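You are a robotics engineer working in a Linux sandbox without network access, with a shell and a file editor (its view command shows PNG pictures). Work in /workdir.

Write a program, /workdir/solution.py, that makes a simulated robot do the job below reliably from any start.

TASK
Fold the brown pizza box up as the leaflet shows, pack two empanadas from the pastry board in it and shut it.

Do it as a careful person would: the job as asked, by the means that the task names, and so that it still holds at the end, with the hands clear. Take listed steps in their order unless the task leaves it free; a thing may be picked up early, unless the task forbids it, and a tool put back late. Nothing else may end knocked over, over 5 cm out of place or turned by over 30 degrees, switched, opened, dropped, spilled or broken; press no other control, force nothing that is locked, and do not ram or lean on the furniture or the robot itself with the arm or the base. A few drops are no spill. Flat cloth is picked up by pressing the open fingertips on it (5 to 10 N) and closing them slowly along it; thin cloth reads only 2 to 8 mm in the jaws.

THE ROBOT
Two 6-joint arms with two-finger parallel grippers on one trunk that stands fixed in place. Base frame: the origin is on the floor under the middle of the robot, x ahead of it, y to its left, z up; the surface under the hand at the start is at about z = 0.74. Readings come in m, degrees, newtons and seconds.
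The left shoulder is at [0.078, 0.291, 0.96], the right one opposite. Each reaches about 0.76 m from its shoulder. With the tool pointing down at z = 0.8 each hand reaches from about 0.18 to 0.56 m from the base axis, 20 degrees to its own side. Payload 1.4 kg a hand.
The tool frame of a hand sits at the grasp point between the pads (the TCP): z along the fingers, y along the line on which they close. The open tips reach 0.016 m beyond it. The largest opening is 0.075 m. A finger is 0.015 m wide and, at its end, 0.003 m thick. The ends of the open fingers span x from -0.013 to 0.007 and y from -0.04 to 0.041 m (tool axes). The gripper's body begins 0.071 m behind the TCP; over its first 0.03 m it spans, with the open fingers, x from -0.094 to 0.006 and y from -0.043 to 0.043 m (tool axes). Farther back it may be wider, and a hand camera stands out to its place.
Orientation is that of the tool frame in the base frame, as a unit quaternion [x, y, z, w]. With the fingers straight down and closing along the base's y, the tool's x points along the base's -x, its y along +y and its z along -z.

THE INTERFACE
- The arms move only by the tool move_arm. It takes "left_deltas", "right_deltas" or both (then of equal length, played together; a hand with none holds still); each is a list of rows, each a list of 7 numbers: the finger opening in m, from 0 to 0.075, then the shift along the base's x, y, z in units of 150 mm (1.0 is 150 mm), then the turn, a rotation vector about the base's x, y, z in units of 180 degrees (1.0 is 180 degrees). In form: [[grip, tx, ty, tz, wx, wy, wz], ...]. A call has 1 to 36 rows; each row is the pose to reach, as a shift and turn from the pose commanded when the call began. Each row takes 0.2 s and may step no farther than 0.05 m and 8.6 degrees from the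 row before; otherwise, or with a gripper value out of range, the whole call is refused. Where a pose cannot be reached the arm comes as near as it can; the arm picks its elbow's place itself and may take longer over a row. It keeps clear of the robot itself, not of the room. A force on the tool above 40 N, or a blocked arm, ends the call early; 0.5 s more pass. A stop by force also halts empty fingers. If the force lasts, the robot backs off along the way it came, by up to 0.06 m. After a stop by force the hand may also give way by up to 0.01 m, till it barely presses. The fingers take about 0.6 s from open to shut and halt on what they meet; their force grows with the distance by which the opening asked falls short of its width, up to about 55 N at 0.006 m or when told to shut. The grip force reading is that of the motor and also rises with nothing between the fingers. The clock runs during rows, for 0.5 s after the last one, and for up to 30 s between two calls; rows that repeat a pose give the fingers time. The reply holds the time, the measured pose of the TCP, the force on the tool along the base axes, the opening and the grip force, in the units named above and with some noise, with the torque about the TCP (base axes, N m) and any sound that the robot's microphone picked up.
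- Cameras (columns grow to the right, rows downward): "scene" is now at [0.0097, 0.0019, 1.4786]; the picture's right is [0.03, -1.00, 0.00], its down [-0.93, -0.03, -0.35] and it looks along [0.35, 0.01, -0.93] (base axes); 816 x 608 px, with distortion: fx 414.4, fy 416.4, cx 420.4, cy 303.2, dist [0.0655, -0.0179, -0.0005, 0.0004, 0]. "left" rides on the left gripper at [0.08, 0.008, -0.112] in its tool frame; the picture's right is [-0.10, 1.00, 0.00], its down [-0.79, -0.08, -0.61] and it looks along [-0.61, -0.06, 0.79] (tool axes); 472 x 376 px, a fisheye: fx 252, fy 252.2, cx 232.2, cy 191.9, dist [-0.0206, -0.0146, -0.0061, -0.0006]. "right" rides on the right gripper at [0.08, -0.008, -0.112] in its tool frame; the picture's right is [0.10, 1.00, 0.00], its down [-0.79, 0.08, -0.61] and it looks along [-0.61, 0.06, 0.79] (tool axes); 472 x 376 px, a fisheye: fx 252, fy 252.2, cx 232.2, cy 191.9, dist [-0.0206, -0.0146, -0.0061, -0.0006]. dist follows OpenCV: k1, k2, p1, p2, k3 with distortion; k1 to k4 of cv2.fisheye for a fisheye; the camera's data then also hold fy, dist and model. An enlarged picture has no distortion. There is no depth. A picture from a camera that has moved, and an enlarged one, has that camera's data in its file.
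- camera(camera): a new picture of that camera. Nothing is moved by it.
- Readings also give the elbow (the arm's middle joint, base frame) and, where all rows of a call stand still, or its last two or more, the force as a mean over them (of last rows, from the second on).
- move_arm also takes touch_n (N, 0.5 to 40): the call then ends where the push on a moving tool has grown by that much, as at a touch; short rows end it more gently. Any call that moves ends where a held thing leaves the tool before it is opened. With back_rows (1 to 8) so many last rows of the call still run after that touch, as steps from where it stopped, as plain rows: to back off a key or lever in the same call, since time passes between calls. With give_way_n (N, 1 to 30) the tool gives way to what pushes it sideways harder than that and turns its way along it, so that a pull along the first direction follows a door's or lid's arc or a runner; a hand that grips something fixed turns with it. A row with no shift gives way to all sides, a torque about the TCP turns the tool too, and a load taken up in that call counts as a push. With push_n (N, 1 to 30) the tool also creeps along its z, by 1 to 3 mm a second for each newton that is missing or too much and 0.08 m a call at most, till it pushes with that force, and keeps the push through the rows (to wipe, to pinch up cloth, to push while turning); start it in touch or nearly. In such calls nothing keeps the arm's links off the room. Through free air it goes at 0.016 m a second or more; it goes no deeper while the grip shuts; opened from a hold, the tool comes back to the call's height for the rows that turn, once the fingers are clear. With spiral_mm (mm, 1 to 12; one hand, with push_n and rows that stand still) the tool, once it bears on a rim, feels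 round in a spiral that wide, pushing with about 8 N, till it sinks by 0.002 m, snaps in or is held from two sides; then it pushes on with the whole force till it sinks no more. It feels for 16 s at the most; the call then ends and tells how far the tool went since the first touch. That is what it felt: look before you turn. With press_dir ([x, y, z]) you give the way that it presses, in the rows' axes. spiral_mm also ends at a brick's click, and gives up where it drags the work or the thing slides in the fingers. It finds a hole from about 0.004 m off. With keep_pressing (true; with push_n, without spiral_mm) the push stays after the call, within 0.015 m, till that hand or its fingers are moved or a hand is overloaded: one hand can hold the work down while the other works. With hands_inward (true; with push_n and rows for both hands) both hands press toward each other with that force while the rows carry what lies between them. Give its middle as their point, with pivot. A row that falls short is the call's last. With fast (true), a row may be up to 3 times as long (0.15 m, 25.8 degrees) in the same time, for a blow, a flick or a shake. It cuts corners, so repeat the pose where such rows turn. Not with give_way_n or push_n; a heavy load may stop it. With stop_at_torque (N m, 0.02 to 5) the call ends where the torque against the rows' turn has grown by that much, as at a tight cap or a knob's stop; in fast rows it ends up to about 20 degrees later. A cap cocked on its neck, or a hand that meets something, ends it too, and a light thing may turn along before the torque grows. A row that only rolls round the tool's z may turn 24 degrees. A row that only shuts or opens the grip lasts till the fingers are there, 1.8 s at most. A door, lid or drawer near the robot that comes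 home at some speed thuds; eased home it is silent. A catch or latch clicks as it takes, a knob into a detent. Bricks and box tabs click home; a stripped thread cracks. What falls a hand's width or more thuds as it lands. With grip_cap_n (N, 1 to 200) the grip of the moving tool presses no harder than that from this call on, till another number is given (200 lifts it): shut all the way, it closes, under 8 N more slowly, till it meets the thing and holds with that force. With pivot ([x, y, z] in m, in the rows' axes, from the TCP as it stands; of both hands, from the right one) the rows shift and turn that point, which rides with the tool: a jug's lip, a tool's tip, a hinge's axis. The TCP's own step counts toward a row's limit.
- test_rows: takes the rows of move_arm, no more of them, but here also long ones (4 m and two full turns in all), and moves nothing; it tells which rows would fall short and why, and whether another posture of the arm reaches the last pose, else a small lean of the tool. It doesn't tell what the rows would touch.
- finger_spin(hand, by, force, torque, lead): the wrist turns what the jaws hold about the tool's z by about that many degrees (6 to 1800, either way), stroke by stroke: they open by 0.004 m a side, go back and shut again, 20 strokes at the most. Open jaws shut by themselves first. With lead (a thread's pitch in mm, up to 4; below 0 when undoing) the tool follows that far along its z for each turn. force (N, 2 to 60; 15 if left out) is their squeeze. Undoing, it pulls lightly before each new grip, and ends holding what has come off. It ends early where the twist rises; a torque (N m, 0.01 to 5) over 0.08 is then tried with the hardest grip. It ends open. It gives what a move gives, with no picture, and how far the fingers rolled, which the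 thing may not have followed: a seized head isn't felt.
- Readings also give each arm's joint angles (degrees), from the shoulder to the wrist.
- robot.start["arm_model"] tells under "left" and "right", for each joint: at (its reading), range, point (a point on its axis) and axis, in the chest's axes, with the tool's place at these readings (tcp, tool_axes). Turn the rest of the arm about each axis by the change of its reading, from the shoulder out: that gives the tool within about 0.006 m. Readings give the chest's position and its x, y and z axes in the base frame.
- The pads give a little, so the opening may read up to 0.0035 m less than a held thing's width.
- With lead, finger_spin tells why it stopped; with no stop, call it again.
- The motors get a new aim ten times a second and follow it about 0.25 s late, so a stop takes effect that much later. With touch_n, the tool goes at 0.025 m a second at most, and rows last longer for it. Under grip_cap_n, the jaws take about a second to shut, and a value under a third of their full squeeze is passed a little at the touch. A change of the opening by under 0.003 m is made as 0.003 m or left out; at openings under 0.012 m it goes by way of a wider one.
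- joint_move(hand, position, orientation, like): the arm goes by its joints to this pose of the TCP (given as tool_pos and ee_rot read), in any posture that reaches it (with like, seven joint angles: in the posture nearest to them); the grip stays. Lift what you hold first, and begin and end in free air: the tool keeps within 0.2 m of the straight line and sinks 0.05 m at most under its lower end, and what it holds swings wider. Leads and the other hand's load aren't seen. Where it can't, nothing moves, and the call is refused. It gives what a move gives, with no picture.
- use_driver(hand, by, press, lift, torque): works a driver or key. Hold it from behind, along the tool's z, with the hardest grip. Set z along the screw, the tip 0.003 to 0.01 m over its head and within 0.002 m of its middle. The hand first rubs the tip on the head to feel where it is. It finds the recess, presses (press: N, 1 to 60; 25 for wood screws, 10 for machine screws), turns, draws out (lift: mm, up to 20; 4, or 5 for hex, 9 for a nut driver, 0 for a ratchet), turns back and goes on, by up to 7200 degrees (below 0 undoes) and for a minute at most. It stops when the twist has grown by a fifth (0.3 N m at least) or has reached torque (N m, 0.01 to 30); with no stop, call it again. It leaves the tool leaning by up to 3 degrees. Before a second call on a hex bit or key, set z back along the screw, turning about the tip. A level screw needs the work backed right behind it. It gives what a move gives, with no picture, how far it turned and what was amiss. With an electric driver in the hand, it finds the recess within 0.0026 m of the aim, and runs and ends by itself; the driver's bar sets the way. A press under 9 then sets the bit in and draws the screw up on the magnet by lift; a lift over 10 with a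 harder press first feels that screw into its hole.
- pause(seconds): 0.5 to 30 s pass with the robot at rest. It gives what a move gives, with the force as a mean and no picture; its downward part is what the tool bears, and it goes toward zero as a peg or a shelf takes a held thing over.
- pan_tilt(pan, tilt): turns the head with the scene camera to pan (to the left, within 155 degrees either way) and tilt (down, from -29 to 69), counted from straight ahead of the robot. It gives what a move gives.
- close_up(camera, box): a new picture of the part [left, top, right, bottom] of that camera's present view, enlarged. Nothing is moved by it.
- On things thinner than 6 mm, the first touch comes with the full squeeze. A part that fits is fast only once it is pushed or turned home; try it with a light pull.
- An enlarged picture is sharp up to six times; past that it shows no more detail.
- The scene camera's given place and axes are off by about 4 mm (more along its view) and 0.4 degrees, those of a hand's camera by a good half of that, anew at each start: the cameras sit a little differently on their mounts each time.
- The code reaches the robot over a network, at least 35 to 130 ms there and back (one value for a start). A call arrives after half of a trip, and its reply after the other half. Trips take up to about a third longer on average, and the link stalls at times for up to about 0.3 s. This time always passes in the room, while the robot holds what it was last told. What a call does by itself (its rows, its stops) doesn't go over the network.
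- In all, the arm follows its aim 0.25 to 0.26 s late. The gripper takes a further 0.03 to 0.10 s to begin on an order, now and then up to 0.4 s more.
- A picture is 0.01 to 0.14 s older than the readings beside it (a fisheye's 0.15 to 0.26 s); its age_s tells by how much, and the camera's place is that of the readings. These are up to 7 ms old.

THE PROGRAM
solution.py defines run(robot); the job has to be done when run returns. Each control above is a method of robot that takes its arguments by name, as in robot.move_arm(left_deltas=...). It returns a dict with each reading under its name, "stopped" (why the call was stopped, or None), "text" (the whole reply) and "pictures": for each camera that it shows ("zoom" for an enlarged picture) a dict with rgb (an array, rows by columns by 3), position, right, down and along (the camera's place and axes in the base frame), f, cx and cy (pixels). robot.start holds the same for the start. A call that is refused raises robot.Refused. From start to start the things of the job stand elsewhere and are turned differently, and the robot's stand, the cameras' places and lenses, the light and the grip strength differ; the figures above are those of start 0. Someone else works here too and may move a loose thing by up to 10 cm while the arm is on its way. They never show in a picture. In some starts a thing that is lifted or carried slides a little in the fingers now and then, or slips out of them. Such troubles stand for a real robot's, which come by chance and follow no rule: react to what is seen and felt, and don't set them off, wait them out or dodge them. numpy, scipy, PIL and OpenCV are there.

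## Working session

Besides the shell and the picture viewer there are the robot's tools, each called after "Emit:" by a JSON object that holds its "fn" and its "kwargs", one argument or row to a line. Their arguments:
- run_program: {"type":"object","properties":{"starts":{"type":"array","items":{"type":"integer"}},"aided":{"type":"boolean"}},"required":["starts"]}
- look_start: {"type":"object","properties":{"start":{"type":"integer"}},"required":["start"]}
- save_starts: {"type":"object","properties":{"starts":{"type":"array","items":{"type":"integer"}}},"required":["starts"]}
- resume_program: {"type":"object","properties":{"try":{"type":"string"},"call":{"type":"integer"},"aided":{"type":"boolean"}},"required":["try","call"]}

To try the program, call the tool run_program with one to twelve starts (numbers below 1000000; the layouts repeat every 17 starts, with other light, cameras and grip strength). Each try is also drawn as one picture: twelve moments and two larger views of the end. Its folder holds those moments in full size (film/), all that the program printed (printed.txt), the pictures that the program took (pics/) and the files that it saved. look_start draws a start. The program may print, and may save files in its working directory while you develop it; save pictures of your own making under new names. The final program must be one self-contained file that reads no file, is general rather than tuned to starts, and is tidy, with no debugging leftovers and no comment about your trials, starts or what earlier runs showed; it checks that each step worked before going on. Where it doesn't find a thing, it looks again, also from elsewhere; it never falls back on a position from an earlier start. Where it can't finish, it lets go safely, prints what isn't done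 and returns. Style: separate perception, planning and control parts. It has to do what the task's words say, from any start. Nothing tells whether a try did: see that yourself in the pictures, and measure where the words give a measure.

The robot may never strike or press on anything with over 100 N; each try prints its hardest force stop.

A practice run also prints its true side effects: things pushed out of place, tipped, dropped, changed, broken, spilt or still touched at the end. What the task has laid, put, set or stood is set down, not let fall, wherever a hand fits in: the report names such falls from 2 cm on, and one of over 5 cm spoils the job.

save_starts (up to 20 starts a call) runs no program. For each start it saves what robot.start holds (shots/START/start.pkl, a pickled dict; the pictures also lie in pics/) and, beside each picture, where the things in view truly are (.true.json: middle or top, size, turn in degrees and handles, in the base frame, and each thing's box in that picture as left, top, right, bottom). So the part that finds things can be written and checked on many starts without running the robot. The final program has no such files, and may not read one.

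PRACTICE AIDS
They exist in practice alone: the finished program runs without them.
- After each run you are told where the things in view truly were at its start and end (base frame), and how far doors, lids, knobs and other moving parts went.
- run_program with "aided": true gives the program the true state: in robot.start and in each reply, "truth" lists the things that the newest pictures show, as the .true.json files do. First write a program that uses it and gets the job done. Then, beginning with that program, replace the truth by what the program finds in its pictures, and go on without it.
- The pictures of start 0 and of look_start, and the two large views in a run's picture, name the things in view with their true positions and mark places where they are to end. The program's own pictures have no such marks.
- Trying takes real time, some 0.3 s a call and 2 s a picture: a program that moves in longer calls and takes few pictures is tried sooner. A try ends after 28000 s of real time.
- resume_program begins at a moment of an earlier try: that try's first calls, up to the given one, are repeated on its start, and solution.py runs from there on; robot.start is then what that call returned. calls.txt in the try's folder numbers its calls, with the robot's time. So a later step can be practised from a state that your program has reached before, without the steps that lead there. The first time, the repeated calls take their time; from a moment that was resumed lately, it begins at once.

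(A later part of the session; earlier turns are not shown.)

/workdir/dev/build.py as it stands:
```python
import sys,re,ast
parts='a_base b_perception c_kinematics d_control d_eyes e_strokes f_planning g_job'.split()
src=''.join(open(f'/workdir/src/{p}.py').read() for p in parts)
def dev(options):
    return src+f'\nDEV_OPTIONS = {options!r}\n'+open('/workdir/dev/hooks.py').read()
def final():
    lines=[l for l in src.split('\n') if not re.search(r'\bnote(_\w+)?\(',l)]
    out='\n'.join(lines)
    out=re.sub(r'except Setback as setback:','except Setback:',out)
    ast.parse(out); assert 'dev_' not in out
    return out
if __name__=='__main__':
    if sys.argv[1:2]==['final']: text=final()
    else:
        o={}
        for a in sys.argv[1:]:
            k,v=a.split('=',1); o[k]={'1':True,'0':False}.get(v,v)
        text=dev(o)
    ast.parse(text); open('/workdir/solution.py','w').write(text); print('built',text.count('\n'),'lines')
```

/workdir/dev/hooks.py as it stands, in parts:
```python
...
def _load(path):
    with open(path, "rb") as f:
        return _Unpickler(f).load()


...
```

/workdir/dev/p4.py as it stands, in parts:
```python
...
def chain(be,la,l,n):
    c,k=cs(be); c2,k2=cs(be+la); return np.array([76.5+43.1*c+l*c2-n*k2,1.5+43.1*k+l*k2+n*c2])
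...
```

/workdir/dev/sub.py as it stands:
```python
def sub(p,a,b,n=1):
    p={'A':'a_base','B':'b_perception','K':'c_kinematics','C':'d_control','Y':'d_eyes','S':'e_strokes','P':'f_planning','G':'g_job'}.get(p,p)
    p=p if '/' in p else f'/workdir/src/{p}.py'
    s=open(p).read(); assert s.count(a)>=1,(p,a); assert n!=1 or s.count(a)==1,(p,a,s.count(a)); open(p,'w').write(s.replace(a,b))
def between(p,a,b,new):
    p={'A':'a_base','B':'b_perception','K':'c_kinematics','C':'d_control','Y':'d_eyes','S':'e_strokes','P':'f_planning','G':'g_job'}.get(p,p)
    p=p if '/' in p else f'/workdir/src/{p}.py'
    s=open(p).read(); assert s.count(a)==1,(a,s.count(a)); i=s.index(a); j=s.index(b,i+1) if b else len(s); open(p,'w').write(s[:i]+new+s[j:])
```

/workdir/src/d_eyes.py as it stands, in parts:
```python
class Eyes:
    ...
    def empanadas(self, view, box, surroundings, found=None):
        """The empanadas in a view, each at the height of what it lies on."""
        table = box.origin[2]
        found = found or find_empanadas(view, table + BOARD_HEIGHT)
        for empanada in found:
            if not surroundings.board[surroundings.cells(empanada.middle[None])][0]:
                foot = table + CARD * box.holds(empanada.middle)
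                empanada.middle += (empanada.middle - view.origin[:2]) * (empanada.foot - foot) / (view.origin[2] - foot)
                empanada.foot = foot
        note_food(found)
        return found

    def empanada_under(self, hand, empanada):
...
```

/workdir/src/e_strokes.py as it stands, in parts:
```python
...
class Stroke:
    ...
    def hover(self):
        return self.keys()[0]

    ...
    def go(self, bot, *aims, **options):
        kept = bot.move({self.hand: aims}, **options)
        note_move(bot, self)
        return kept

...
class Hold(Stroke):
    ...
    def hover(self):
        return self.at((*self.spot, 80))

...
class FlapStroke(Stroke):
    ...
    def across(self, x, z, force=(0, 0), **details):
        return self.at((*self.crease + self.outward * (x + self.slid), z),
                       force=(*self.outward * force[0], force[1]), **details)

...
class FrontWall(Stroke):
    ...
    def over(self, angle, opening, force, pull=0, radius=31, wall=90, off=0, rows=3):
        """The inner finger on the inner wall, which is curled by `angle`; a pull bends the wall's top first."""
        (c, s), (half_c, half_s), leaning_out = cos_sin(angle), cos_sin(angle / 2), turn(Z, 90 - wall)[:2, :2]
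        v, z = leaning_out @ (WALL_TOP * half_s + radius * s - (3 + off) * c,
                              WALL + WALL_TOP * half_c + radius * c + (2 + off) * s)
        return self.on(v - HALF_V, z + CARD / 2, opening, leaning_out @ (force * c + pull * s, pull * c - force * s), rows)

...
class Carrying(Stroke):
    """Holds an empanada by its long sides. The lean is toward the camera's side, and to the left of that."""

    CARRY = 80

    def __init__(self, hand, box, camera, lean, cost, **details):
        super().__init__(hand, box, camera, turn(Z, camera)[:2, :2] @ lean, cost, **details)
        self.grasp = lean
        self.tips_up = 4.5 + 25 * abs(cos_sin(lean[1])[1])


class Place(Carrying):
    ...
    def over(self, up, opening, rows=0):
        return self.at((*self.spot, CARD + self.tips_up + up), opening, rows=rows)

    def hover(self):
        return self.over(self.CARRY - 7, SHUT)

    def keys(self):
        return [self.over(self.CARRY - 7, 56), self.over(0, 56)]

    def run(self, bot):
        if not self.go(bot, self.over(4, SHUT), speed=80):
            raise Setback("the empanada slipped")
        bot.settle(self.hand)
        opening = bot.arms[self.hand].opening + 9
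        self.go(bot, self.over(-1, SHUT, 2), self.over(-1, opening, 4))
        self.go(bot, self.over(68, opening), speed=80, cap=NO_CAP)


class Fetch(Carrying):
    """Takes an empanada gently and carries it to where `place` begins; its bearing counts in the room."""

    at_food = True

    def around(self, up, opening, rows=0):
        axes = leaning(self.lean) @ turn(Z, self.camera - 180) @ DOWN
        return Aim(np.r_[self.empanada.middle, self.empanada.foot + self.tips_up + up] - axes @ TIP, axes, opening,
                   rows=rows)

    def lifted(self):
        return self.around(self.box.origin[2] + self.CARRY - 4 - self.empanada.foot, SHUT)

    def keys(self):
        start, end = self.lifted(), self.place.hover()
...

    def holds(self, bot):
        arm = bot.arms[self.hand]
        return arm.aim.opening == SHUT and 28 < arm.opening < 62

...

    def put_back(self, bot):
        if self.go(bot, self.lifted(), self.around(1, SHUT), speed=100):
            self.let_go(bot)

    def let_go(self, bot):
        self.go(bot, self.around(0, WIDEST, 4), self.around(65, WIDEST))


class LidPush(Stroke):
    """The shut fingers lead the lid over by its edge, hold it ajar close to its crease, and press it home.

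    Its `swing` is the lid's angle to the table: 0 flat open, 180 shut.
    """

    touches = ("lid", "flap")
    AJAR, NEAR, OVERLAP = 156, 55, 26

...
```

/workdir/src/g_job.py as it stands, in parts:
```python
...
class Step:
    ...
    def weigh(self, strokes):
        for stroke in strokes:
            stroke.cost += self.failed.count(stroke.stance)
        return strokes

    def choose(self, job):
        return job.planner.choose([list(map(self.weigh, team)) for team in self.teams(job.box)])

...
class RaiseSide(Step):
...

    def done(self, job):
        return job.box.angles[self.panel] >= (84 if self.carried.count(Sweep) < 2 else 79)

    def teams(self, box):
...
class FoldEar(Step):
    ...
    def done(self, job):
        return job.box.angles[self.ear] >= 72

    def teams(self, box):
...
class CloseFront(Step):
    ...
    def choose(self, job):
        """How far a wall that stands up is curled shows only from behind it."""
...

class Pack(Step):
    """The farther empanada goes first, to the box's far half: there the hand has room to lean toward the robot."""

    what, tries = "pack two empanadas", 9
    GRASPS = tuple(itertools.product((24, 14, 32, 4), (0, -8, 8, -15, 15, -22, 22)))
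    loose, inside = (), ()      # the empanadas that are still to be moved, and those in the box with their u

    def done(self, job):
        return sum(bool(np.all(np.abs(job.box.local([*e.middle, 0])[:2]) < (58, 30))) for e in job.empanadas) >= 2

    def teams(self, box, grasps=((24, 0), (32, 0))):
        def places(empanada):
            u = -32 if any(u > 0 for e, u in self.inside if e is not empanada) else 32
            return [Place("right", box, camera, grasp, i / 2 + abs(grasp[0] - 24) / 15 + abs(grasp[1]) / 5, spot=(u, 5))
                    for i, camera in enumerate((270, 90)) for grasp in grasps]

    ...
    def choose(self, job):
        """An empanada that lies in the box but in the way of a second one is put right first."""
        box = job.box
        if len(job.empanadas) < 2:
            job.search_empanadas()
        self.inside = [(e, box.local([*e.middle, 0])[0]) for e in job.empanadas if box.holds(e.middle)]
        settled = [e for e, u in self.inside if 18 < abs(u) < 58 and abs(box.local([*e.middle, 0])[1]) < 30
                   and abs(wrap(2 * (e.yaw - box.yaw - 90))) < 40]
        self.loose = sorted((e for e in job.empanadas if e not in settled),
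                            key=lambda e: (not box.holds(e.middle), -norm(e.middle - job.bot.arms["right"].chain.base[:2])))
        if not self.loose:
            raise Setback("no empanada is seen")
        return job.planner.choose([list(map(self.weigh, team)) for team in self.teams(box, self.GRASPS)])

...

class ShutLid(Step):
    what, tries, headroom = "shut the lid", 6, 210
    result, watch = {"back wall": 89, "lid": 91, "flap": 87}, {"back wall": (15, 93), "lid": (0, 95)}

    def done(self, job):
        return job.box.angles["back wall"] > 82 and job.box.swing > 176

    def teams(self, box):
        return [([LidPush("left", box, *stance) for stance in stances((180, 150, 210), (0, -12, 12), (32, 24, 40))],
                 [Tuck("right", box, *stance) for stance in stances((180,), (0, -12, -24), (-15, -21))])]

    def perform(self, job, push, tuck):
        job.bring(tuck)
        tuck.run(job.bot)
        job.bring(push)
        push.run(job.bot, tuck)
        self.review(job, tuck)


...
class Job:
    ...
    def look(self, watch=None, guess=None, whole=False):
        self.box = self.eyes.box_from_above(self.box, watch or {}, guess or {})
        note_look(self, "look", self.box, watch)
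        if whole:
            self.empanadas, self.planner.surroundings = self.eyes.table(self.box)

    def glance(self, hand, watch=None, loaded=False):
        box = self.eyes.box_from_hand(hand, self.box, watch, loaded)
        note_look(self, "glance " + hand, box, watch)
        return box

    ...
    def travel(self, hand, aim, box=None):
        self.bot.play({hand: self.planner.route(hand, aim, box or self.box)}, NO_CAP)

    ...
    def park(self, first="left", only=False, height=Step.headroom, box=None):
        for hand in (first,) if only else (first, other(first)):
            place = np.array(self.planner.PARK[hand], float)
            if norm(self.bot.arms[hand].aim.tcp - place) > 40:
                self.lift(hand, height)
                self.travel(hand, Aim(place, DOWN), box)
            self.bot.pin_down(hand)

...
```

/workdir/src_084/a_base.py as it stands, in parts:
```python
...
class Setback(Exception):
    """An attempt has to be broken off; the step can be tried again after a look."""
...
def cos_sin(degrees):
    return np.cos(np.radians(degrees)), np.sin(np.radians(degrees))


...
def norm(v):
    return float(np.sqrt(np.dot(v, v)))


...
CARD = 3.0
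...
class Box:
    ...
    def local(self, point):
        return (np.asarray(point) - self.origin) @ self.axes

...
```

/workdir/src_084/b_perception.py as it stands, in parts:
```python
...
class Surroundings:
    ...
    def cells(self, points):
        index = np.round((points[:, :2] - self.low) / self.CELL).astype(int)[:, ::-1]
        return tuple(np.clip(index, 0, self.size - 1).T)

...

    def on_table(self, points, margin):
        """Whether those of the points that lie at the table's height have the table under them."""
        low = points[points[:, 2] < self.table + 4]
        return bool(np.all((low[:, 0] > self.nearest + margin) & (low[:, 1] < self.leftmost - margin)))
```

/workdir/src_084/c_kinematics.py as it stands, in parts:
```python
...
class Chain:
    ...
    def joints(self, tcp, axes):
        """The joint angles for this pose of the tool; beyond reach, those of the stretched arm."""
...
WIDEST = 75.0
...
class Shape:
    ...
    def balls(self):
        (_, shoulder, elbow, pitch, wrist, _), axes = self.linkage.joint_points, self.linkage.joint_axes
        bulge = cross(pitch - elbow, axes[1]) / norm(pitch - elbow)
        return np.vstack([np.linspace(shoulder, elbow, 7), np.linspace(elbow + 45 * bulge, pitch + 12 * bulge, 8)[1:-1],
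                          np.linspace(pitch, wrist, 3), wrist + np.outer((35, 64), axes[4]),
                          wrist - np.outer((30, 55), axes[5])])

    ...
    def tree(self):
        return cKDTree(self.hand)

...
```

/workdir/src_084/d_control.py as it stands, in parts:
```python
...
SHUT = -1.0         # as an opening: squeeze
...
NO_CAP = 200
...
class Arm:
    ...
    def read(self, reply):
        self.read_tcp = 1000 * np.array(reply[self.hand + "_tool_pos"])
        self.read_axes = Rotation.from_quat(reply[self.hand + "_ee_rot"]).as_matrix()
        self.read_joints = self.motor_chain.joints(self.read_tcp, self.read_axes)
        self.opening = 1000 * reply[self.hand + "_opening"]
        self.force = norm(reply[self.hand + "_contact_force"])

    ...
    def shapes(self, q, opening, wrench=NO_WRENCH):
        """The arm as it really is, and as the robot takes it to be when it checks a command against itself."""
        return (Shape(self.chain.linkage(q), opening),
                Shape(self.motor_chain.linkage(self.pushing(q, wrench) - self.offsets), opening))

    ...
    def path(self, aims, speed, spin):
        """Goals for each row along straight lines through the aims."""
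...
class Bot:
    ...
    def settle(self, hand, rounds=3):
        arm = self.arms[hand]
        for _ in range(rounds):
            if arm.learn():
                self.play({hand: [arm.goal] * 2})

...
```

```bash
cd /workdir && cat > /tmp/e1.py <<'EOF'
exec(open('/workdir/dev/sub.py').read())
sub('S','    CARRY = 80\n','    CARRY = 68\n')
sub('S','self.tips_up = 4.5 + 25 * abs(','self.tips_up = 3 + 23 * abs(')
sub('S','''        return self.over(self.CARRY - 7, SHUT)''','''        return self.over(self.CARRY - CARD, SHUT)''')
sub('S','''        return [self.over(self.CARRY - 7, 56), self.over(0, 56)]''','''        return [self.over(self.CARRY, 56), self.over(0, 56)]''')
sub('S','''        if not self.go(bot, self.over(4, SHUT), speed=80):''','''        if not self.go(bot, self.over(5, SHUT), speed=80):''')
sub('S','''        opening = bot.arms[self.hand].opening + 9
        self.go(bot, self.over(-1, SHUT, 2), self.over(-1, opening, 4))
        self.go(bot, self.over(68, opening), speed=80, cap=NO_CAP)''','''        self.go(bot, self.over(0, SHUT, 2), self.over(0, 56, 5))
        self.go(bot, self.over(self.CARRY, 56), speed=80, cap=NO_CAP)''')
sub('S','self.box.origin[2] + self.CARRY - 4 - self.empanada.foot','self.box.origin[2] + self.CARRY - self.empanada.foot')
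between('S','''    def holds(self, bot):
        arm = bot.arms[self.hand]''','''    def put_back(self, bot):''','''    def holds(self, bot, least=28):
        arm = bot.arms[self.hand]
        return arm.aim.opening == SHUT and least < arm.opening < 62

    def run(self, bot):
        self.go(bot, self.around(36, WIDEST))
        bot.settle(self.hand)
        self.go(bot, self.around(0, WIDEST), speed=80)
        bot.settle(self.hand, 2)
        self.go(bot, self.around(0, SHUT, 12), cap=3)
        if not self.holds(bot, self.WAIST):
            self.let_go(bot)
            raise Setback("the empanada is not well in the fingers")
        for aim, speed, least in ((self.lifted(), 80, self.WAIST), (self.place.hover(), 120, 28)):
            if not (self.go(bot, aim, speed=speed, cap=4) and self.holds(bot, least)):
                raise Setback("the empanada slipped")

''')
sub('S','''    at_food = True

    def around''','''    at_food = True
    WAIST = 39      # fingers that are closer than this have slid up the empanada

    def around''')
sub('S','''class LidPush(Stroke):''','''class Rake(Fetch):
    """Draws an empanada that lies too far off by `way` toward the camera's side, with two fingers behind it."""

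    place = None

    def behind(self, drawn, up):
        aim = self.around(up, 36)
        return replace(aim, tcp=aim.tcp + (drawn - 46) * np.r_[cos_sin(self.camera), 0])

    def keys(self):
        return [self.behind(0, 65), self.behind(0, 2), self.behind(self.way + 20, 2), self.behind(self.way, 4),
                self.behind(self.way, 65)]

    def aim_at(self, empanada):
        self.empanada = empanada

    def run(self, bot):
        self.go(bot, self.behind(0, 20))
        bot.settle(self.hand, 2)
        self.go(bot, *self.keys()[1:], speed=50)


class LidPush(Stroke):''')
between('G','class Pack(Step):','''    def done(self, job):
        return sum(bool''','''class Pack(Step):
    """The first empanada goes to the box's far half, and the second one beside it."""

    what, tries = "pack two empanadas", 10
    GRASPS = tuple(itertools.product((24, 14, 32, 4), (0, -6, 6)))
    loose, inside = (), ()      # the empanadas that are still to be moved, and those in the box with their u

''')
between('G','''        self.loose = sorted(''','''class ShutLid''','''        shoulder = job.bot.arms["right"].chain.base[:2]
        self.loose = sorted((e for e in job.empanadas if e not in settled),
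                            key=lambda e: (not box.holds(e.middle), norm(e.middle - shoulder)))
        if not self.loose:
            raise Setback("no empanada is seen")
        return (job.planner.choose([list(map(self.weigh, team)) for team in self.teams(box, self.GRASPS)])
                or job.planner.choose([(self.weigh(self.rakes(job, self.loose[0], shoulder)),)]))

    @staticmethod
    def rakes(job, empanada, shoulder):
        toward, table = shoulder - empanada.middle, job.planner.surroundings
        ways = [way for way in (70, 50, 30) if norm(toward) > 430 + way
                and (way == 30 or table.on_board(empanada.middle + (way + 30) * toward / norm(toward)))]
        return [Rake("right", job.box, np.degrees(atan2(toward[1], toward[0])), (lean, 0), i + lean / 10,
                     empanada=empanada, way=way) for i, way in enumerate(ways) for lean in (18, 26, 33, 39, 45)]

    def perform(self, job, fetch):
        job.travel("right", fetch.hover())
        fetch.aim_at(job.eyes.empanada_under("right", fetch.empanada))
        try:
            fetch.run(job.bot)
            if fetch.place:
                fetch.place.box = job.glance("right", loaded=True)
                fetch.place.run(job.bot)
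        except Setback:
            if fetch.holds(job.bot):
                fetch.put_back(job.bot)
            raise
        job.park("right")
        job.look(whole=True)


''')
sub('B','''    def on_table(self, points, margin):''','''    def on_board(self, place):
        return self.board[self.cells(place[None])][0]

    def on_table(self, points, margin):''')
sub('Y','if not surroundings.board[surroundings.cells(empanada.middle[None])][0]:','if not surroundings.on_board(empanada.middle):')
EOF
python3 /tmp/e1.py && python3 dev/build.py truth=0 resume=/workdir/runs/084_start56/ck_888.pkl && grep -n "other arm\|cannot rise" runs/084_*/log.txt | cut -c1-250
```

```text
built 2860 lines
runs/084_start54/log.txt:133:311 412s TEXT right hand would fall short: row 11, 12, 13 (row 11: the arm would meet the other arm; short by 0.008 m and 0.0 degrees; no clear posture reaches the last pose from here; it does with the tool turned 
runs/084_start54/log.txt:134:311 412s SETBACK raise the near side right hand would fall short: row 11, 12, 13 (row 11: the arm would meet the other arm; short by 0.008 m and 0.0 degrees; no clear posture reaches the last pose from here; it does with 
runs/084_start54/log.txt:135:312 412s TEXT left hand would fall short: row 5, 6, 7, 8, 9, 10 (row 5: the arm would meet the other arm; short by 0.011 m and 1.0 degrees; no clear posture reaches the last pose from here; it does with the tool tu
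runs/084_start58/log.txt:104:268 316s TEXT right hand would fall short: row 11, 12, 13 (row 11: the arm would meet the other arm; short by 0.007 m and 0.0 degrees; no clear posture reaches the last pose from here; it does with the tool turned 
runs/084_start58/log.txt:105:268 316s SETBACK raise the near side right hand would fall short: row 11, 12, 13 (row 11: the arm would meet the other arm; short by 0.007 m and 0.0 degrees; no clear posture reaches the last pose from here; it does with 
runs/084_start58/log.txt:106:269 316s TEXT left hand would fall short: row 4, 5, 6, 7, 8, 9, 10 (row 4: the arm would meet the other arm; short by 0.015 m and 1.0 degrees; no clear posture reaches the last pose from here)
runs/084_start58/log.txt:107:270 316s TEXT left hand would fall short: row 3, 4, 5, 6, 7, 8, 9 (row 3: the arm would meet the other arm; short by 0.014 m and 2.0 degrees; another posture of the arm reaches the last pose)
runs/084_start58/log.txt:108:271 316s TEXT left hand would fall short: row 4, 5, 6, 7, 8, 9 (row 4: the arm would meet the other arm; short by 0.038 m and 3.0 degrees; another posture of the arm reaches the last pose)
runs/084_start58/log.txt:109:272 316s TEXT left hand would fall short: row 3 (row 3: the arm would meet the other arm; short by 0.006 m and 1.0 degrees; another posture of the arm reaches the last pose)
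runs/084_start58/log.txt:110:273 316s TEXT left hand would fall short: row 3, 4, 5, 6, 7, 8, 9 (row 3: the arm would meet the other arm; short by 0.013 m and 2.0 degrees; another posture of the arm reaches the last pose)
runs/084_start58/log.txt:111:273 316s SETBACK in recovery the left hand cannot rise
runs/084_start58/log.txt:112:274 316s TEXT right hand would fall short: row 7, 8, 9 (row 7: the arm would meet the other arm; short by 0.013 m and 0.0 degrees; no clear posture reaches the last pose from here; it does with the tool turned by [
runs/084_start60/log.txt:96:241 330s TEXT right hand would fall short: row 11, 12, 13 (row 11: the arm would meet the other arm; short by 0.007 m and 0.0 degrees; no clear posture reaches the last pose from here; it does with the tool turned 
runs/084_start60/log.txt:97:241 330s SETBACK raise the near side right hand would fall short: row 11, 12, 13 (row 11: the arm would meet the other arm; short by 0.007 m and 0.0 degrees; no clear posture reaches the last pose from here; it does with t
runs/084_start60/log.txt:98:242 330s TEXT left hand would fall short: row 6, 7, 8, 9, 10 (row 6: the arm would meet the other arm; short by 0.009 m and 0.0 degrees; another posture of the arm reaches the last pose)
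runs/084_start60/log.txt:118:287 378s TEXT right hand would fall short: row 13, 14 (row 13: the arm would meet the other arm; short by 0.006 m and 0.0 degrees; no clear posture reaches the last pose from here; it does with the tool turned by [
runs/084_start60/log.txt:119:287 378s SETBACK raise the near side right hand would fall short: row 13, 14 (row 13: the arm would meet the other arm; short by 0.006 m and 0.0 degrees; no clear posture reaches the last pose from here; it does with the 
```

Emit:
{"fn": "resume_program", "kwargs": {
  "try": "084_start56",
  "call": 888,
  "aided": true
}}

```text
start 56: the program ran to its end; ended at 1366 s after 143 calls; force stops 0; side effects: none; picture: runs/085_start56/film.png
truly, at the start (base frame, m): brown pizza box middle [0.465, 0.065, 0.741], turned -13.0 degrees; empanada middle [0.547, -0.222, 0.769], turned -75.0 degrees; brown pizza box inside top [0.466, 0.067, 0.743], turned -13.0 degrees; empanada middle [0.639, -0.206, 0.769], turned -87.0 degrees; ring nut middle [0.41, -0.49, 0.75], turned 180.0 degrees; brown pizza box left lid wing middle [0.418, 0.275, 0.741], turned to 0.0 degrees (shut 90.0, open 0.0); new sieve middle [0.51, -0.46, 0.786], turned -90.0 degrees; brown pizza box lid flap middle [0.529, 0.338, 0.741], turned to 0.0 degrees (shut 90.0, open 0.0); brown pizza box left back ear middle [0.387, 0.184, 0.741], turned to 0.0 degrees (shut 90.0, open 0.0); brown pizza box lid middle [0.509, 0.252, 0.741], turned to 0.0 degrees (shut 90.0, open 0.0); brown pizza box back wall middle [0.488, 0.161, 0.741], turned to -0.0 degrees (shut 90.0, open 0.0); brown pizza box left side middle [0.365, 0.089, 0.741], turned to 0.0 degrees (shut 90.0, open 0.0); brown pizza box right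 lid wing middle [0.6, 0.233, 0.741], turned to 0.0 degrees (shut 90.0, open 0.0)
truly, at the end (base frame, m): brown pizza box middle [0.435, 0.061, 0.741], turned -7.0 degrees; empanada middle [0.469, 0.058, 0.758], turned 81.0 degrees; brown pizza box inside top [0.435, 0.063, 0.743], turned -7.0 degrees; empanada middle [0.4, 0.067, 0.758], turned -97.0 degrees; ring nut middle [0.41, -0.49, 0.75], turned 180.0 degrees; new sieve middle [0.51, -0.46, 0.786], turned -90.0 degrees; brown pizza box left back ear middle [0.387, 0.141, 0.763], turned to 89.3 degrees (shut 90.0, open 0.0); brown pizza box back wall middle [0.444, 0.138, 0.763], turned to 87.2 degrees (shut 90.0, open 0.0); rusty sieve middle [0.62, -0.38, 0.786], turned -90.0 degrees; brown pizza box left lid wing middle [0.359, 0.076, 0.765], turned to 89.5 degrees (shut 90.0, open 0.0); brown pizza box left side middle [0.354, 0.071, 0.763], turned to 89.7 degrees (shut 90.0, open 0.0); brown pizza box right back ear middle [0.501, 0.127, 0.763], turned to 89.3 degrees (shut 90.0, open 0.0)
truly, parts that move: brown pizza box left lid wing turns from 90 (shut) to 0 (open) degrees: 0 at the start, 0 to 172 on the way, 89.5 at the end; brown pizza box lid flap turns from 90 (shut) to 0 (open) degrees: 0 at the start, 0 to 111.8 on the way, 84.2 at the end; brown pizza box left back ear turns from 90 (shut) to 0 (open) degrees: 0 at the start, -35 to 167.3 on the way, 89.3 at the end; brown pizza box lid turns from 90 (shut) to 0 (open) degrees: 0 at the start, -0.3 to 95.4 on the way, 95.4 at the end; brown pizza box back wall turns from 90 (shut) to 0 (open) degrees: -0 at the start, -0.5 to 90.6 on the way, 87.2 at the end; brown pizza box left side turns from 90 (shut) to 0 (open) degrees: 0 at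 the start, 0 to 148.9 on the way, 89.7 at the end; brown pizza box right lid wing turns from 90 (shut) to 0 (open) degrees: 0 at the start, 0 to 172 on the way, 89.6 at the end; brown pizza box right back ear turns from 90 (shut) to 0 (open) degrees: 0 at the start, -32.6 to 169.2 on the way, 89.3 at the end
```

```bash
cd /workdir && cat dev/env.py | head -70; grep -B14 "other arm" runs/084_start58/log.txt | head -16 | cut -c1-200; grep "other arm" runs/084_start58/log.txt | sed -n 2p
```

```text
import sys,os,pickle,json,time,numpy as np
sys.path.insert(0,'/workdir/dev'); import build
os.makedirs('/tmp/env',exist_ok=True); os.chdir('/tmp/env')
exec(compile(build.dev(dict(views=False)),'solution.py','exec'))
def start_of(st): return pickle.load(open(f'/workdir/shots/{st}/start.pkl','rb'))
class Free:
    def clear_of(s,*a): return True
    def on_table(s,*a): return True
def all_needs():
    needs,angles=[],{}
    for step in make_steps():
        needs+=[(step.what[:26]+f' {i}',step.teams,{**angles,**stage}) for i,stage in enumerate(step.stages)]
        angles={**angles,**step.result}
    return needs
def why(P,stroke,spare):
    arm,keys=P.arms[stroke.hand],stroke.keys(); out=[]
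    aims=[stroke.hover(),*keys] if type(stroke).hover is not Stroke.hover else keys
    for i,aim in enumerate(aims):
        q=arm.chain.joints(aim.tcp,aim.axes); qp=arm.pushing(q,aim.wrench)
        for tag,qq,m in (('q',q,4+2*spare),('qp',qp,2+2*spare)):
            room=np.degrees(np.minimum(qq-arm.chain.limits[:,0],arm.chain.limits[:,1]-qq))
            if room.min()<m: out.append(f'k{i}:{tag}j{room.argmin()}={room.min():.0f}')
        sh=Shape(arm.chain.linkage(q),aim.opening); sp=Shape(arm.chain.linkage(qp),aim.opening)
        if min(sh.shelf_gap,sp.shelf_gap)<8*spare: out.append(f'k{i}:shelf={min(sh.shelf_gap,sp.shelf_gap):.0f}')
        if not P.surroundings.clear_of(sh.hand,8+6*spare,stroke.at_food): out.append(f'k{i}:things')
        if not P.surroundings.on_table(sh.hand,5*spare): out.append(f'k{i}:offtable')
        b=aim.box or stroke.box
        if b.distance(sh.above_tips,stroke.touches)<0.8:
            out.append(f'k{i}:card '+','.join(f'{n}={b.distance(sh.above_tips,[m for m in PANELS if m!=n]):.1f}' for n in PANELS if n not in stroke.touches and b.distance(sh.above_tips,[m for m in PANELS if m!=n])<0.8))
    return out
def explain(P,teams,spare,n=3):
    for team in teams:
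        ok=[]
        for role in team:
            role=sorted(role,key=lambda s:s.cost); good=[s for s in role if P.shapes(s,spare)]; ok.append(good)
            print('    role',type(role[0]).__name__,role[0].hand,len(good),'of',len(role))
            if not good:
                for s in role[:n]: print('       ',s,why(P,s,spare))
        if len(ok)==2 and all(ok):
            res=[]
            for a in ok[0][:8]:
                for b in ok[1][:8]:
                    f,s=P.shapes(a,spare),P.shapes(b,spare)
                    g=[round(min(p.gap(q) for p,q in zip(x,y))) for x,y in itertools.zip_longest(f,s,fillvalue=s[-1])]; res.append((min(g),g,a,b))
            print('       best gap',max(res,key=lambda r:r[0]))
import glob
from PIL import Image, ImageDraw
def load_view(path):
    d=_load(path); v=d['view']; run=os.path.dirname(os.path.dirname(path))
    calls=[int(l.split()[0]) for l in open(run+'/calls.txt') if 'camera' in l or 'close_up' in l]
    fs=sorted((f for f in glob.glob(f"{run}/pics/*.png") if '/000_' not in f),key=lambda f:int(os.path.basename(f).split('_')[0]))
    v.rgb=np.array(Image.open(fs[calls.index(d['n'])]).convert('RGB')) if v.rgb is None else cv2.imdecode(v.rgb,1)
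    bits,shape=v.hidden; v.hidden=np.unpackbits(bits)[:shape[0]*shape[1]].reshape(shape); return d
def views(pattern,tag=''):
    for p in sorted(glob.glob(f'/workdir/runs/{pattern}/views/*.pkl')):
        d=_load(p)
        if d['tag'].startswith(tag): d=load_view(p); d['path']=p; d['name']=p.split('/')[3][4:]+':'+str(d['n']); yield d
def bright(rgb):
    a=rgb.astype(float); g=min(2.5,max(1,235/np.percentile(a,99))); return (255*np.clip(a*g/255,0,1)**0.85).astype('u1')
def overlay(view,box,colour=(0,255,0),img=None,k=1):
    if img is None:
        img=bright(view.rgb); img[view.hidden>0]=img[view.hidden>0]*0.7+(0,0,60); img=cv2.resize(img,None,fx=k,fy=k,interpolation=cv2.INTER_CUBIC)
    for c in box.corners().values():
        rim=np.vstack([np.linspace(a,b,5) for a,b in zip(c,np.roll(c,-1,0))])
        cv2.polylines(img,[np.round(((view.project(rim)+.5)*k-.5)*8).astype(np.int32)],True,colour,1,cv2.LINE_AA,shift=3)
    return img
def sheet(imgs,cols,W,path='/workdir/pics/s.png'):
    H=int(W*imgs[0][1].shape[0]/imgs[0][1].shape[1]); S=Image.new('RGB',(W*cols,H*((len(imgs)+cols-1)//cols)))
    for i,(name,im) in enumerate(imgs):
        im=Image.fromarray(np.ascontiguousarray(im)); k=min(W/im.width,H/im.height); im=im.resize((int(im.width*k),int(im.height*k)),Image.LANCZOS)
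241 299s    Sweep r tip [-120.4  -38.2   12.9] goal [-108  -40   26] F [ 4  0 -2] R16 o0 NS=36 |422,127,20
243 300s    Sweep r tip [-118.2  -38.7   15.7] goal [-100  -40   30] F [ 3  0 -1] R17 o0 NS=40 |422,127,20
245 301s    Sweep r tip [-118.4  -38.4   15.6] goal [-100  -40   30] F [ 5  0 -1] R12 o0  |422,127,20
247 303s    Sweep r tip [-117.5  -38.1   16.6] goal [-100  -40   30] F [ 7  0 -1] R17 o0 NS=42 |422,127,20
249 304s    Sweep r tip [-117.1  -37.9   16.9] goal [-100  -40   30] F [ 8  0 -1] R16 o0 NS=43 |422,127,20
251 305s    Sweep r tip [-111.9  -38.5   22. ] goal [-95 -40  30] F [4 0 1] R16 o0 NS=53 |422,127,20
253 307s    Sweep r tip [-91.7 -38.3  30.3] goal [-91 -40  32] F [5 0 1] R14 o0 NS=83 |422,127,20
255 308s    Sweep r tip [-74.9 -38.6  29.9] goal [-75 -40  32] F [ 5  0 -1] R16 o0 NS=109 |422,127,20
257 309s    Sweep r tip [-62.2 -38.7  23.1] goal [-62 -40  26] F [ 4  0 -3] R17 o0 NBE=-1 NFE=-1 NS=135 |422,127,20
259 311s    Sweep r tip [-61.6 -38.8  22.7] goal [-59 -40  23] F [ 4  0 -4] R15 o0 NBE=-4 NFE=-4 NS=136 |422,127,20
261 312s    Sweep r tip [-59.1 -38.9  21.2] goal [-53 -40  18] F [ 4  0 -8] R19 o0 NBE=-12 NFE=-12 NS=141 |422,127,20
263 314s    Sweep r tip [-57.6 -38.6  19.7] goal [-53 -40  18] F [  6   0 -11] R22 o0 NBE=-23 NFE=-23 NS=145 |422,127,20
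265 315s    Sweep r tip [-56.5 -38.4  18.6] goal [-53 -40  18] F [  7   0 -14] R21 o0 NBE=-33 NFE=-33 NS=148 |422,127,20
267 316s    Sweep r tip [-53.4 -38.2  13.9] goal [-53 -40  18] F [  7   0 -17] R18 o0 NBE=-71 NFE=-71 NS=159 |422,127,20
268 316s TEXT right hand would fall short: row 11, 12, 13 (row 11: the arm would meet the other arm; short by 0.007 m and 0.0 degrees; no clear posture reaches the last pose from here; it does with th
268 316s SETBACK raise the near side right hand would fall short: row 11, 12, 13 (row 11: the arm would meet the other arm; short by 0.007 m and 0.0 degrees; no clear posture reaches the last pose fro
268 316s SETBACK raise the near side right hand would fall short: row 11, 12, 13 (row 11: the arm would meet the other arm; short by 0.007 m and 0.0 degrees; no clear posture reaches the last pose from here; it does with the tool turned by [4.0, -14.0, 1.0] degrees about the base axes)
```

```bash
cd /workdir && awk '/STEP pack/{f=1} /STEP shut/{f=0} f' runs/085_start56/log.txt | cut -c1-170 | grep -v "GLANCE\|LOOK\|STEP" | head -50; ls runs/084_start58/ck_* | head -8; grep -n "strokes (Sweep" runs/084_start{54,58,60}/log.txt | cut -c1-200
```

```text
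888 1204s strokes (Fetch(right, 468, [-7.4 22.8]),)
891 1210s empanadas [(([ 556.5, -209.5]), (754.0), 286)] TRUE [(([ 547., -222.,  769.]), 105), (([ 639., -206.,  769.]), 93)]
893 1211s    Fetch r tip [ 152.9 -282.7   55.6] goal [ 153 -281   53] F [0 0 0] R4 o75  |439,79,-8
901 1217s    Fetch r tip [ 151.4 -281.3   18.7] goal [ 153 -281   17] F [0 0 0] R3 o75  |439,79,-8
907 1224s    Fetch r tip [ 159.3 -279.9   22.5] goal [ 153 -281   17] F [0 0 0] R2 o45  |439,79,-8
909 1226s    Fetch r tip [ 153.9 -282.1   70.2] goal [ 153 -281   71] F [0 0 0] R6 o45  |439,79,-8
911 1234s    Fetch r tip [33.5  2.6 68.2] goal [32  5 71] F [0 0 0] R14 o45  |439,79,-8
914 1236s    Place r tip [29.2  1.2 11.4] goal [32  5 11] F [0 0 0] R5 o44  |439,79,-8
922 1242s    Place r tip [35.8  9.2  4.6] goal [32  5  6] F [0 0 0] R3 o56  |440,79,-8
924 1244s    Place r tip [34.6  6.1 79.3] goal [32  5 74] F [0 0 0] R4 o56  |440,80,-8
928 1249s empanadas [(([ 652.5, -194. ]), (754.0), 272), (([479.3,  93. ]), (743.0), 80)] TRUE [(([474.,  81., 758.]), 80), (([ 639., -206.,  769.]), 93)]
928 1249s strokes (Rake(right, -170, [-38.4  -6.6]),)
931 1255s empanadas [(([ 655. , -188.5]), (754.0), 284)] TRUE [(([474.,  81., 758.]), 80), (([ 639., -206.,  769.]), 93)]
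933 1257s    Rake r tip [ 294.  -233.1   35.1] goal [ 291 -234   37] F [0 0 0] R4 o36  |440,80,-8
939 1265s    Rake r tip [ 223.1 -256.1   79.7] goal [ 224 -255   82] F [0 0 0] R5 o36  |440,80,-8
943 1269s empanadas [(([479.3,  93. ]), (743.0), 80), (([ 611., -201.]), (754.0), 266)] TRUE [(([474.,  81., 758.]), 80), (([ 601., -211.,  769.]), 94)]
943 1269s strokes (Fetch(right, 266, [ -7.7 -23.5]),)
946 1274s empanadas [(([ 608.5, -201. ]), (754.0), 274)] TRUE [(([474.,  81., 758.]), 80), (([ 601., -211.,  769.]), 94)]
948 1276s    Fetch r tip [ 200.4 -267.3   49.1] goal [ 203 -266   55] F [0 0 0] R9 o75  |440,80,-8
956 1281s    Fetch r tip [ 202.  -265.9   18.2] goal [ 203 -266   19] F [0 0 0] R3 o75  |440,80,-8
962 1289s    Fetch r tip [ 201.6 -266.3   16.3] goal [ 203 -266   19] F [0 0 0] R8 o45  |440,80,-8
964 1291s    Fetch r tip [ 203.6 -267.    75.9] goal [ 203 -266   73] F [0 0 0] R6 o45  |440,80,-8
966 1295s    Fetch r tip [-33.9   1.3  67.4] goal [-32   5  73] F [0 0 0] R12 o45  |440,80,-8
969 1297s    Place r tip [-35.2   2.7  10.3] goal [-32   5  13] F [0 0 0] R3 o45  |440,80,-8
973 1301s    Place r tip [-32.1   7.6   8.7] goal [-32   5   8] F [0 0 0] R4 o56  |440,80,-8
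975 1303s    Place r tip [-32.3   5.4  77.1] goal [-32   5  76] F [0 0 0] R5 o56  |439,79,-8
979 1308s empanadas [(([479.3,  93. ]), (743.0), 80), (([410.7, 103.7]), (743.0), 270)] TRUE [(([474.,  80., 758.]), 80), (([405.,  90., 758.]), 83)]
runs/084_start58/ck_136.pkl
runs/084_start58/ck_154.pkl
runs/084_start58/ck_201.pkl
runs/084_start58/ck_223.pkl
runs/084_start58/ck_284.pkl
runs/084_start58/ck_311.pkl
runs/084_start58/ck_338.pkl
runs/084_start58/ck_365.pkl
runs/084_start54/log.txt:82:203 294s strokes (Sweep(left, 135, [0. 0.]), Hold(right, 270, [-20. -25.]))
runs/084_start54/log.txt:113:270 375s strokes (Sweep(right, 270, [ -6. -30.]), Hold(left, 135, [15. 10.]))
runs/084_start58/log.txt:53:154 198s strokes (Sweep(left, 135, [ 0. 15.]), Hold(right, 230, [-20. -25.]))
runs/084_start58/log.txt:83:223 278s strokes (Sweep(right, 270, [-6.  0.]), Hold(left, 135, [15. 25.]))
runs/084_start60/log.txt:48:135 206s strokes (Sweep(left, 90, [0. 0.]), Hold(right, 320, [-20. -25.]))
runs/084_start60/log.txt:78:202 293s strokes (Sweep(right, 270, [ -6. -30.]), Hold(left, 135, [ 0. 25.]))
runs/084_start60/log.txt:102:252 344s strokes (Sweep(right, 270, [  0. -30.]), Hold(left, 135, [15. 25.]))
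```

```bash
cd /workdir && cat > /tmp/g1.py <<'EOF'
exec(open('/workdir/dev/env.py').read())
for run,ck in (('58',223),('54',270),('60',202),('60',252),('52',None),('53',None),('55',None),('57',None),('59',None),('51',None),('56',None)):
    cks=[ck] if ck else [int(l.split()[0]) for l in open(f'/workdir/runs/084_start{run}/log.txt') if 'strokes (Sweep' in l]
    for ck in cks:
        if not os.path.exists(f'/workdir/runs/084_start{run}/ck_{ck}.pkl'): continue
        job,_=_load(f'/workdir/runs/084_start{run}/ck_{ck}.pkl')
        ch=job.steps[0].choose(job)
        if not ch: continue
        s,h=ch; P=job.planner
        B=P.shapes(h,0)[-1][1]; out=[]
        arm=P.arms[s.hand]
        for z in (30,55,80):
            aim=s.across(16,z); A=arm.shapes(arm.chain.joints(aim.tcp,aim.axes),0)[1]
            hh=A.tree.query(B.hand); i=hh[0].argmin()
            hb=A.tree.query(B.balls)[0]-A.RADII; bh=B.tree.query(A.balls)[0]-A.RADII
            bb=np.linalg.norm(A.balls[:,None]-B.balls,axis=2)-A.RADII[:,None]-A.RADII
            out.append(f"z{z}: hh{hh[0].min():.0f} {A.local[hh[1][i]].astype(int)}{B.local[i].astype(int)} hb{hb.min():.0f}#{hb.argmin()} bh{bh.min():.0f}#{bh.argmin()} bb{bb.min():.0f}#{tuple(map(int,np.unravel_index(bb.argmin(),bb.shape)))}")
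        print(run,ck,s,h); print('   ',out[1]); print('   ',out[2])
EOF
python3 /tmp/g1.py
```

```text
58 223 Sweep(right, 270, [-6.  0.]) Hold(left, 135, [15. 25.])
    z55: hh102 [-92 -43 -66][  4 -43 -97] hb114#13 bh128#17 bb47#(17, 10)
    z80: hh116 [-92 -43 -66][  66  -20 -142] hb109#11 bh149#17 bb38#(17, 9)
54 270 Sweep(right, 270, [ -6. -30.]) Hold(left, 135, [15. 10.])
    z55: hh81 [-92 -43 -66][  66  -20 -142] hb102#14 bh124#19 bb46#(17, 9)
    z80: hh94 [-74 -18 -44][  78  -20 -142] hb89#10 bh136#19 bb31#(17, 6)
60 202 Sweep(right, 270, [ -6. -30.]) Hold(left, 135, [ 0. 25.])
    z55: hh80 [ 1 -2 16][  4 -43 -66] hb64#14 bh123#19 bb37#(17, 10)
    z80: hh85 [ 1 -2 16][ -8 -43 -76] hb58#13 bh141#19 bb29#(17, 10)
60 252 Sweep(right, 270, [  0. -30.]) Hold(left, 135, [15. 25.])
    z55: hh121 [-52 -13 -32][ -8 -43 -97] hb102#11 bh155#19 bb59#(17, 9)
    z80: hh128 [ 1 -2 16][ -8 -43 -66] hb89#10 bh171#19 bb51#(17, 9)
52 147 Sweep(left, 90, [6. 0.]) Hold(right, 270, [-20. -10.])
    z55: hh177 [-80 -43 -66][  4 -43 -97] hb110#17 bh210#19 bb139#(3, 13)
    z80: hh184 [ 1 -2 16][-80 -43 -97] hb119#17 bh227#19 bb143#(3, 13)
52 212 Sweep(right, 270, [ -6. -30.]) Hold(left, 135, [15. 10.])
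    z55: hh91 [-92 -43 -66][  66  -20 -142] hb102#13 bh131#19 bb53#(17, 10)
    z80: hh98 [ 1 -2 16][  4 -43 -86] hb95#11 bh143#19 bb46#(17, 9)
53 156 Sweep(left, 90, [ 0. 15.]) Hold(right, 270, [-20. -25.])
    z55: hh170 [-44 -43 -66][-92 -43 -97] hb92#17 bh201#19 bb125#(19, 17)
    z80: hh185 [-44 -43 -66][-92 -43 -97] hb102#17 bh217#19 bb137#(19, 17)
53 223 Sweep(right, 270, [ -6. -30.]) Hold(left, 135, [15. 10.])
    z55: hh98 [-74 -18 -44][  78  -20 -142] hb81#10 bh139#19 bb57#(17, 10)
    z80: hh106 [ 1 -2 16][  4 -43 -97] hb71#10 bh153#19 bb58#(17, 10)
55 246 Sweep(right, 270, [ -6. -15.]) Hold(left, 135, [15. 25.])
    z55: hh93 [-80 -43 -66][  4 -43 -97] hb97#13 bh129#19 bb58#(17, 10)
    z80: hh109 [-52 -13 -32][  4 -43 -97] hb94#13 bh146#19 bb48#(17, 10)
57 261 Sweep(right, 270, [ -6. -15.]) Hold(left, 135, [15. 25.])
    z55: hh115 [-92 -43 -66][  66  -20 -142] hb100#10 bh159#19 bb54#(17, 9)
    z80: hh125 [ 1 -2 16][  4 -43 -86] hb89#10 bh174#19 bb50#(17, 9)
57 315 Sweep(right, 270, [ -6. -30.]) Hold(left, 135, [ 0. 10.])
    z55: hh87 [ 1 -2 16][  4 -43 -97] hb69#11 bh136#19 bb51#(17, 11)
    z80: hh94 [ 1 -2 16][  4 -43 -97] hb59#10 bh152#19 bb55#(17, 10)
59 152 Sweep(left, 270, [ 0. 30.]) Hold(right, 180, [-20. -25.])
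    z55: hh147 [ 6  2 16][-92  43 -97] hb110#17 bh224#19 bb163#(19, 17)
    z80: hh155 [ 6  2 16][-92  43 -97] hb107#17 bh237#19 bb170#(19, 17)
59 188 Sweep(left, 270, [ 0. 15.]) Hold(right, 230, [-20. -25.])
    z55: hh180 [ 6  2 16][-92 -32 -97] hb112#17 bh239#19 bb166#(19, 17)
    z80: hh185 [ 6  2 16][-92 -32 -97] hb126#17 bh252#19 bb174#(19, 17)
59 274 Sweep(right, 270, [ -6. -15.]) Hold(left, 135, [15. 25.])
    z55: hh110 [-74 -18 -44][  4 -43 -97] hb85#13 bh151#19 bb48#(17, 10)
    z80: hh125 [-45 -11 -28][  4 -43 -97] hb80#11 bh170#19 bb47#(17, 10)
51 284 Sweep(left, 90, [ 0. 30.]) Hold(right, 320, [-20. -25.])
    z55: hh212 [ 1 -2 16][  4 -43 -97] hb124#13 bh254#19 bb161#(19, 17)
    z80: hh222 [ 1 -2 16][  4 -43 -97] hb132#13 bh268#19 bb175#(19, 13)
51 351 Sweep(right, 270, [  0. -30.]) Hold(left, 135, [15. 25.])
    z55: hh91 [-80 -43 -66][-20 -43 -97] hb78#14 bh125#19 bb45#(17, 11)
    z80: hh109 [-52 -13 -32][ -8 -43 -97] hb74#13 bh142#19 bb36#(17, 10)
51 404 Sweep(right, 270, [  0. -30.]) Hold(left, 135, [15. 25.])
    z55: hh91 [-80 -43 -66][-20 -43 -97] hb78#14 bh125#19 bb45#(17, 11)
    z80: hh109 [-52 -13 -32][ -8 -43 -97] hb74#13 bh142#19 bb36#(17, 10)
56 173 Sweep(left, 90, [ 0. 30.]) Hold(right, 270, [-20. -25.])
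    z55: hh181 [-32 -43 -66][-92 -43 -97] hb102#17 bh213#19 bb136#(19, 17)
    z80: hh190 [ 1 -2 16][-92 -43 -97] hb116#17 bh230#19 bb148#(19, 17)
56 240 Sweep(right, 270, [ -6. -15.]) Hold(left, 135, [15. 25.])
    z55: hh112 [-52 -13 -32][  4 -43 -97] hb79#11 bh155#19 bb40#(17, 10)
    z80: hh125 [ 1 -2 16][ -8 -43 -86] hb71#11 bh174#19 bb41#(17, 10)
```

```bash
cd /workdir && for s in 54 58 55; do grep -B7 -m1 "STOP.*force" runs/084_start$s/log.txt | cut -c1-210; echo; done; python3 - <<'EOF'
import glob,re
for f in sorted(glob.glob('/workdir/runs/084*/log.txt')):
    out=[];cur=None
    for l in open(f):
        if 'strokes (FirstLift' in l: cur=[]; out.append(cur)
        elif 'strokes' in l: cur=None
        elif cur is not None and '  FirstLift ' in l:
            F=re.findall(r'F \[([^\]]*)\]',l)[0].split(); cur.append(f"{-int(F[2])}:{re.findall(r' R([0-9]+)',l)[0]}")
    print(f[-10:-8],' | '.join(' '.join(c[1:4]) for c in out))
EOF
```

```text
162 232s empanadas [(([ 410.5, -224. ]), (754.0), 324), (([ 473., -154.]), (754.0), 312)] TRUE [(([ 413., -222.,  769.]), 143), (([ 475., -153.,  769.]), 131)]
162 232s STEP raise the far side box [378.9 180.    7.3] FBE=-1 FS=6 TRUE FS=8 |380,181,8
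162 232s strokes (FirstLift(left, 270, [-0. -0.]),)
165 240s GLANCE LEFT [378.4 181.    7.2]  err[-1.6  0.  -0.8]
167 242s    FirstLift l tip [91.1  1.4 12.1] goal [93  0 13] F [0 0 0] R10 o74 FS=8 |380,181,8
171 245s    FirstLift l tip [94.8  0.7  2.2] goal [99  0  1] F [  0   0 -12] R18 o63  |380,181,8
173 253s    FirstLift l tip [96.3  0.6  5.5] goal [95  0  2] F [  0   0 -24] R20 o62 FS=11 |380,181,8
175 255s STOP stopped in row 6 (left hand): the force on the tool passed its limit at 40 N (the readings are from after the stop); the commanded pose is now the measured one

532 662s LOOK [401.2 120.   -5.3] W:90/? WT:76/? IW:114/? err[3.2 1.  0.7]
532 662s STEP bend the lid's far wing up box [401.2 120.   -5.3] FBE=88 FFE=88 FS=90 W=90 IW=114 NBE=88 NFE=88 NS=90 WT=76 TRUE FBE=87 FFE=90 FS=89 W=89 IW=97 NBE=89 NFE=90 NS=90 WT=82 |398,119,-6
532 662s strokes (FirstLift(left, 90, [0. 0.]),)
535 668s GLANCE LEFT [402.  123.2  -5.3]  err[4.  4.2 0.7]
537 670s    FirstLift l tip [ 81.9 201.3  11. ] goal [ 80 200   8] F [0 0 0] R10 o75  |398,119,-6
541 674s    FirstLift l tip [ 82.3 198.7   1.7] goal [ 86 200   1] F [  0   0 -12] R17 o64  |399,119,-6
543 681s    FirstLift l tip [ 83.7 198.2   4.7] goal [ 82 200   2] F [  0   0 -25] R23 o63 FW=4 |399,119,-6
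545 684s STOP stopped in row 6 (left hand): the force on the tool passed its limit at 40 N (the readings are from after the stop); the commanded pose is now the measured one

900 1170s    LidPush l tip [-1.3 28.  68.9] goal [ 0 24 62] F [ 0 -4 -5] R15 o0  |395,91,1
902 1172s    Tuck r tip [ -0.7 -67.3  37.2] goal [  0 -61  50] F [0 7 1] R12 o0 BW=86 FBE=89 FL=102 L=81 |395,91,1
902 1172s    LidPush l tip [-0.4 26.1 59.7] goal [ 0 22 55] F [  0  -4 -10] R18 o0  |395,91,1
904 1173s    Tuck r tip [ -0.8 -67.4  37. ] goal [  0 -65  50] F [0 7 2] R12 o0 FW=89 L=86 |395,92,1
904 1173s    LidPush l tip [ 0.  25.4 54.5] goal [ 0 22 52] F [  0  -4 -14] R21 o0  |395,92,1
906 1174s    Tuck r tip [ -0.7 -68.4  37. ] goal [  0 -68  56] F [0 1 2] R12 o0 FL=102 L=86 |395,92,1
906 1174s    LidPush l tip [ 0.7 25.3 53.7] goal [ 0 22 50] F [  0  -1 -16] R22 o0  |395,92,1
908 1177s STOP stopped in row 8 (left hand): the force on the tool passed its limit at 40 N (the readings are from after the stop); the commanded pose is now the measured one

51 12:17 25:22 25:20 | 12:15 27:23 27:23 | 12:13 27:22 27:22 | 12:17 25:21 25:19 | 12:13 27:28 27:27 | 12:15 27:23 27:21 | 12:16 26:22 26:19 | 12:15 27:21 27:23 | 12:16 26:21 26:21 | 12:16 26:22 26:17 | 12:16 26:21 26:18 | 12:12 27:27 27:25 | 12:16 26:20 26:24
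52 12:16 26:23 26:20 | 12:12 27:29 27:29 | 12:17 25:23 25:13 | 12:17 25:21 | 12:12 27:29 27:30 | 12:16 26:22 26:21 | 12:13 27:27 27:28 | 12:16 26:22 26:29
53 12:19 23:22 23:21 | 12:13 27:30 27:28 | 12:10 27:28 27:29 | 12:18 24:23 24:19 | 12:12 27:27 27:26 | 12:14 27:24 27:31
54 12:18 24:19 24:21 | 12:17 25:19 | 12:18 24:20 | 12:18 24:21 24:21 | 12:11 27:28 27:29 | 12:18 24:20 24:19 | 12:18 24:19 24:15 | 12:10 27:27 27:28 | 12:16 26:22 26:30
55 12:18 24:22 24:20 | 12:11 27:28 27:23 | 12:12 27:30 27:24 | 12:16 26:22 26:21 | 12:9 27:27 27:27 | 12:16 26:23 26:29 | 12:16 26:21 26:29
56 12:19 23:20 23:18 | 12:18 24:23 24:19 | 12:11 27:29 27:29 | 12:12 27:28 27:27 | 12:12 27:28 27:30 | 12:16 26:22 26:20 | 12:17 25:22 25:18 | 12:9 27:25 27:29 | 12:15 27:23 27:30
57 12:17 25:23 25:22 | 12:12 27:30 27:26 | 12:18 24:21 24:20 | 12:19 23:19 23:21 | 12:17 25:22 25:22 | 12:9 27:27 27:30 | 12:16 26:22 26:30
58 12:19 23:22 23:21 | 12:12 27:29 27:29 | 12:16 26:24 26:23 | 12:17 25:23 | 12:11 27:28 27:30 | 12:14 27:24 27:30
59 12:18 24:20 24:21 | 12:19 23:21 23:19 | 12:11 27:30 27:25 | 12:16 26:23 26:31 | 12:15 27:23 27:29 | 12:17 25:22 25:20 | 12:10 27:27 27:27 | 12:16 26:23 26:19
60 12:17 25:21 25:18 | 12:12 27:28 27:29 | 12:16 26:23 26:22 | 12:17 25:23 25:19 | 12:19 23:20 23:18 | 12:16 26:22 26:23 | 12:9 27:25 27:29 | 12:16 26:23 26:21
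```

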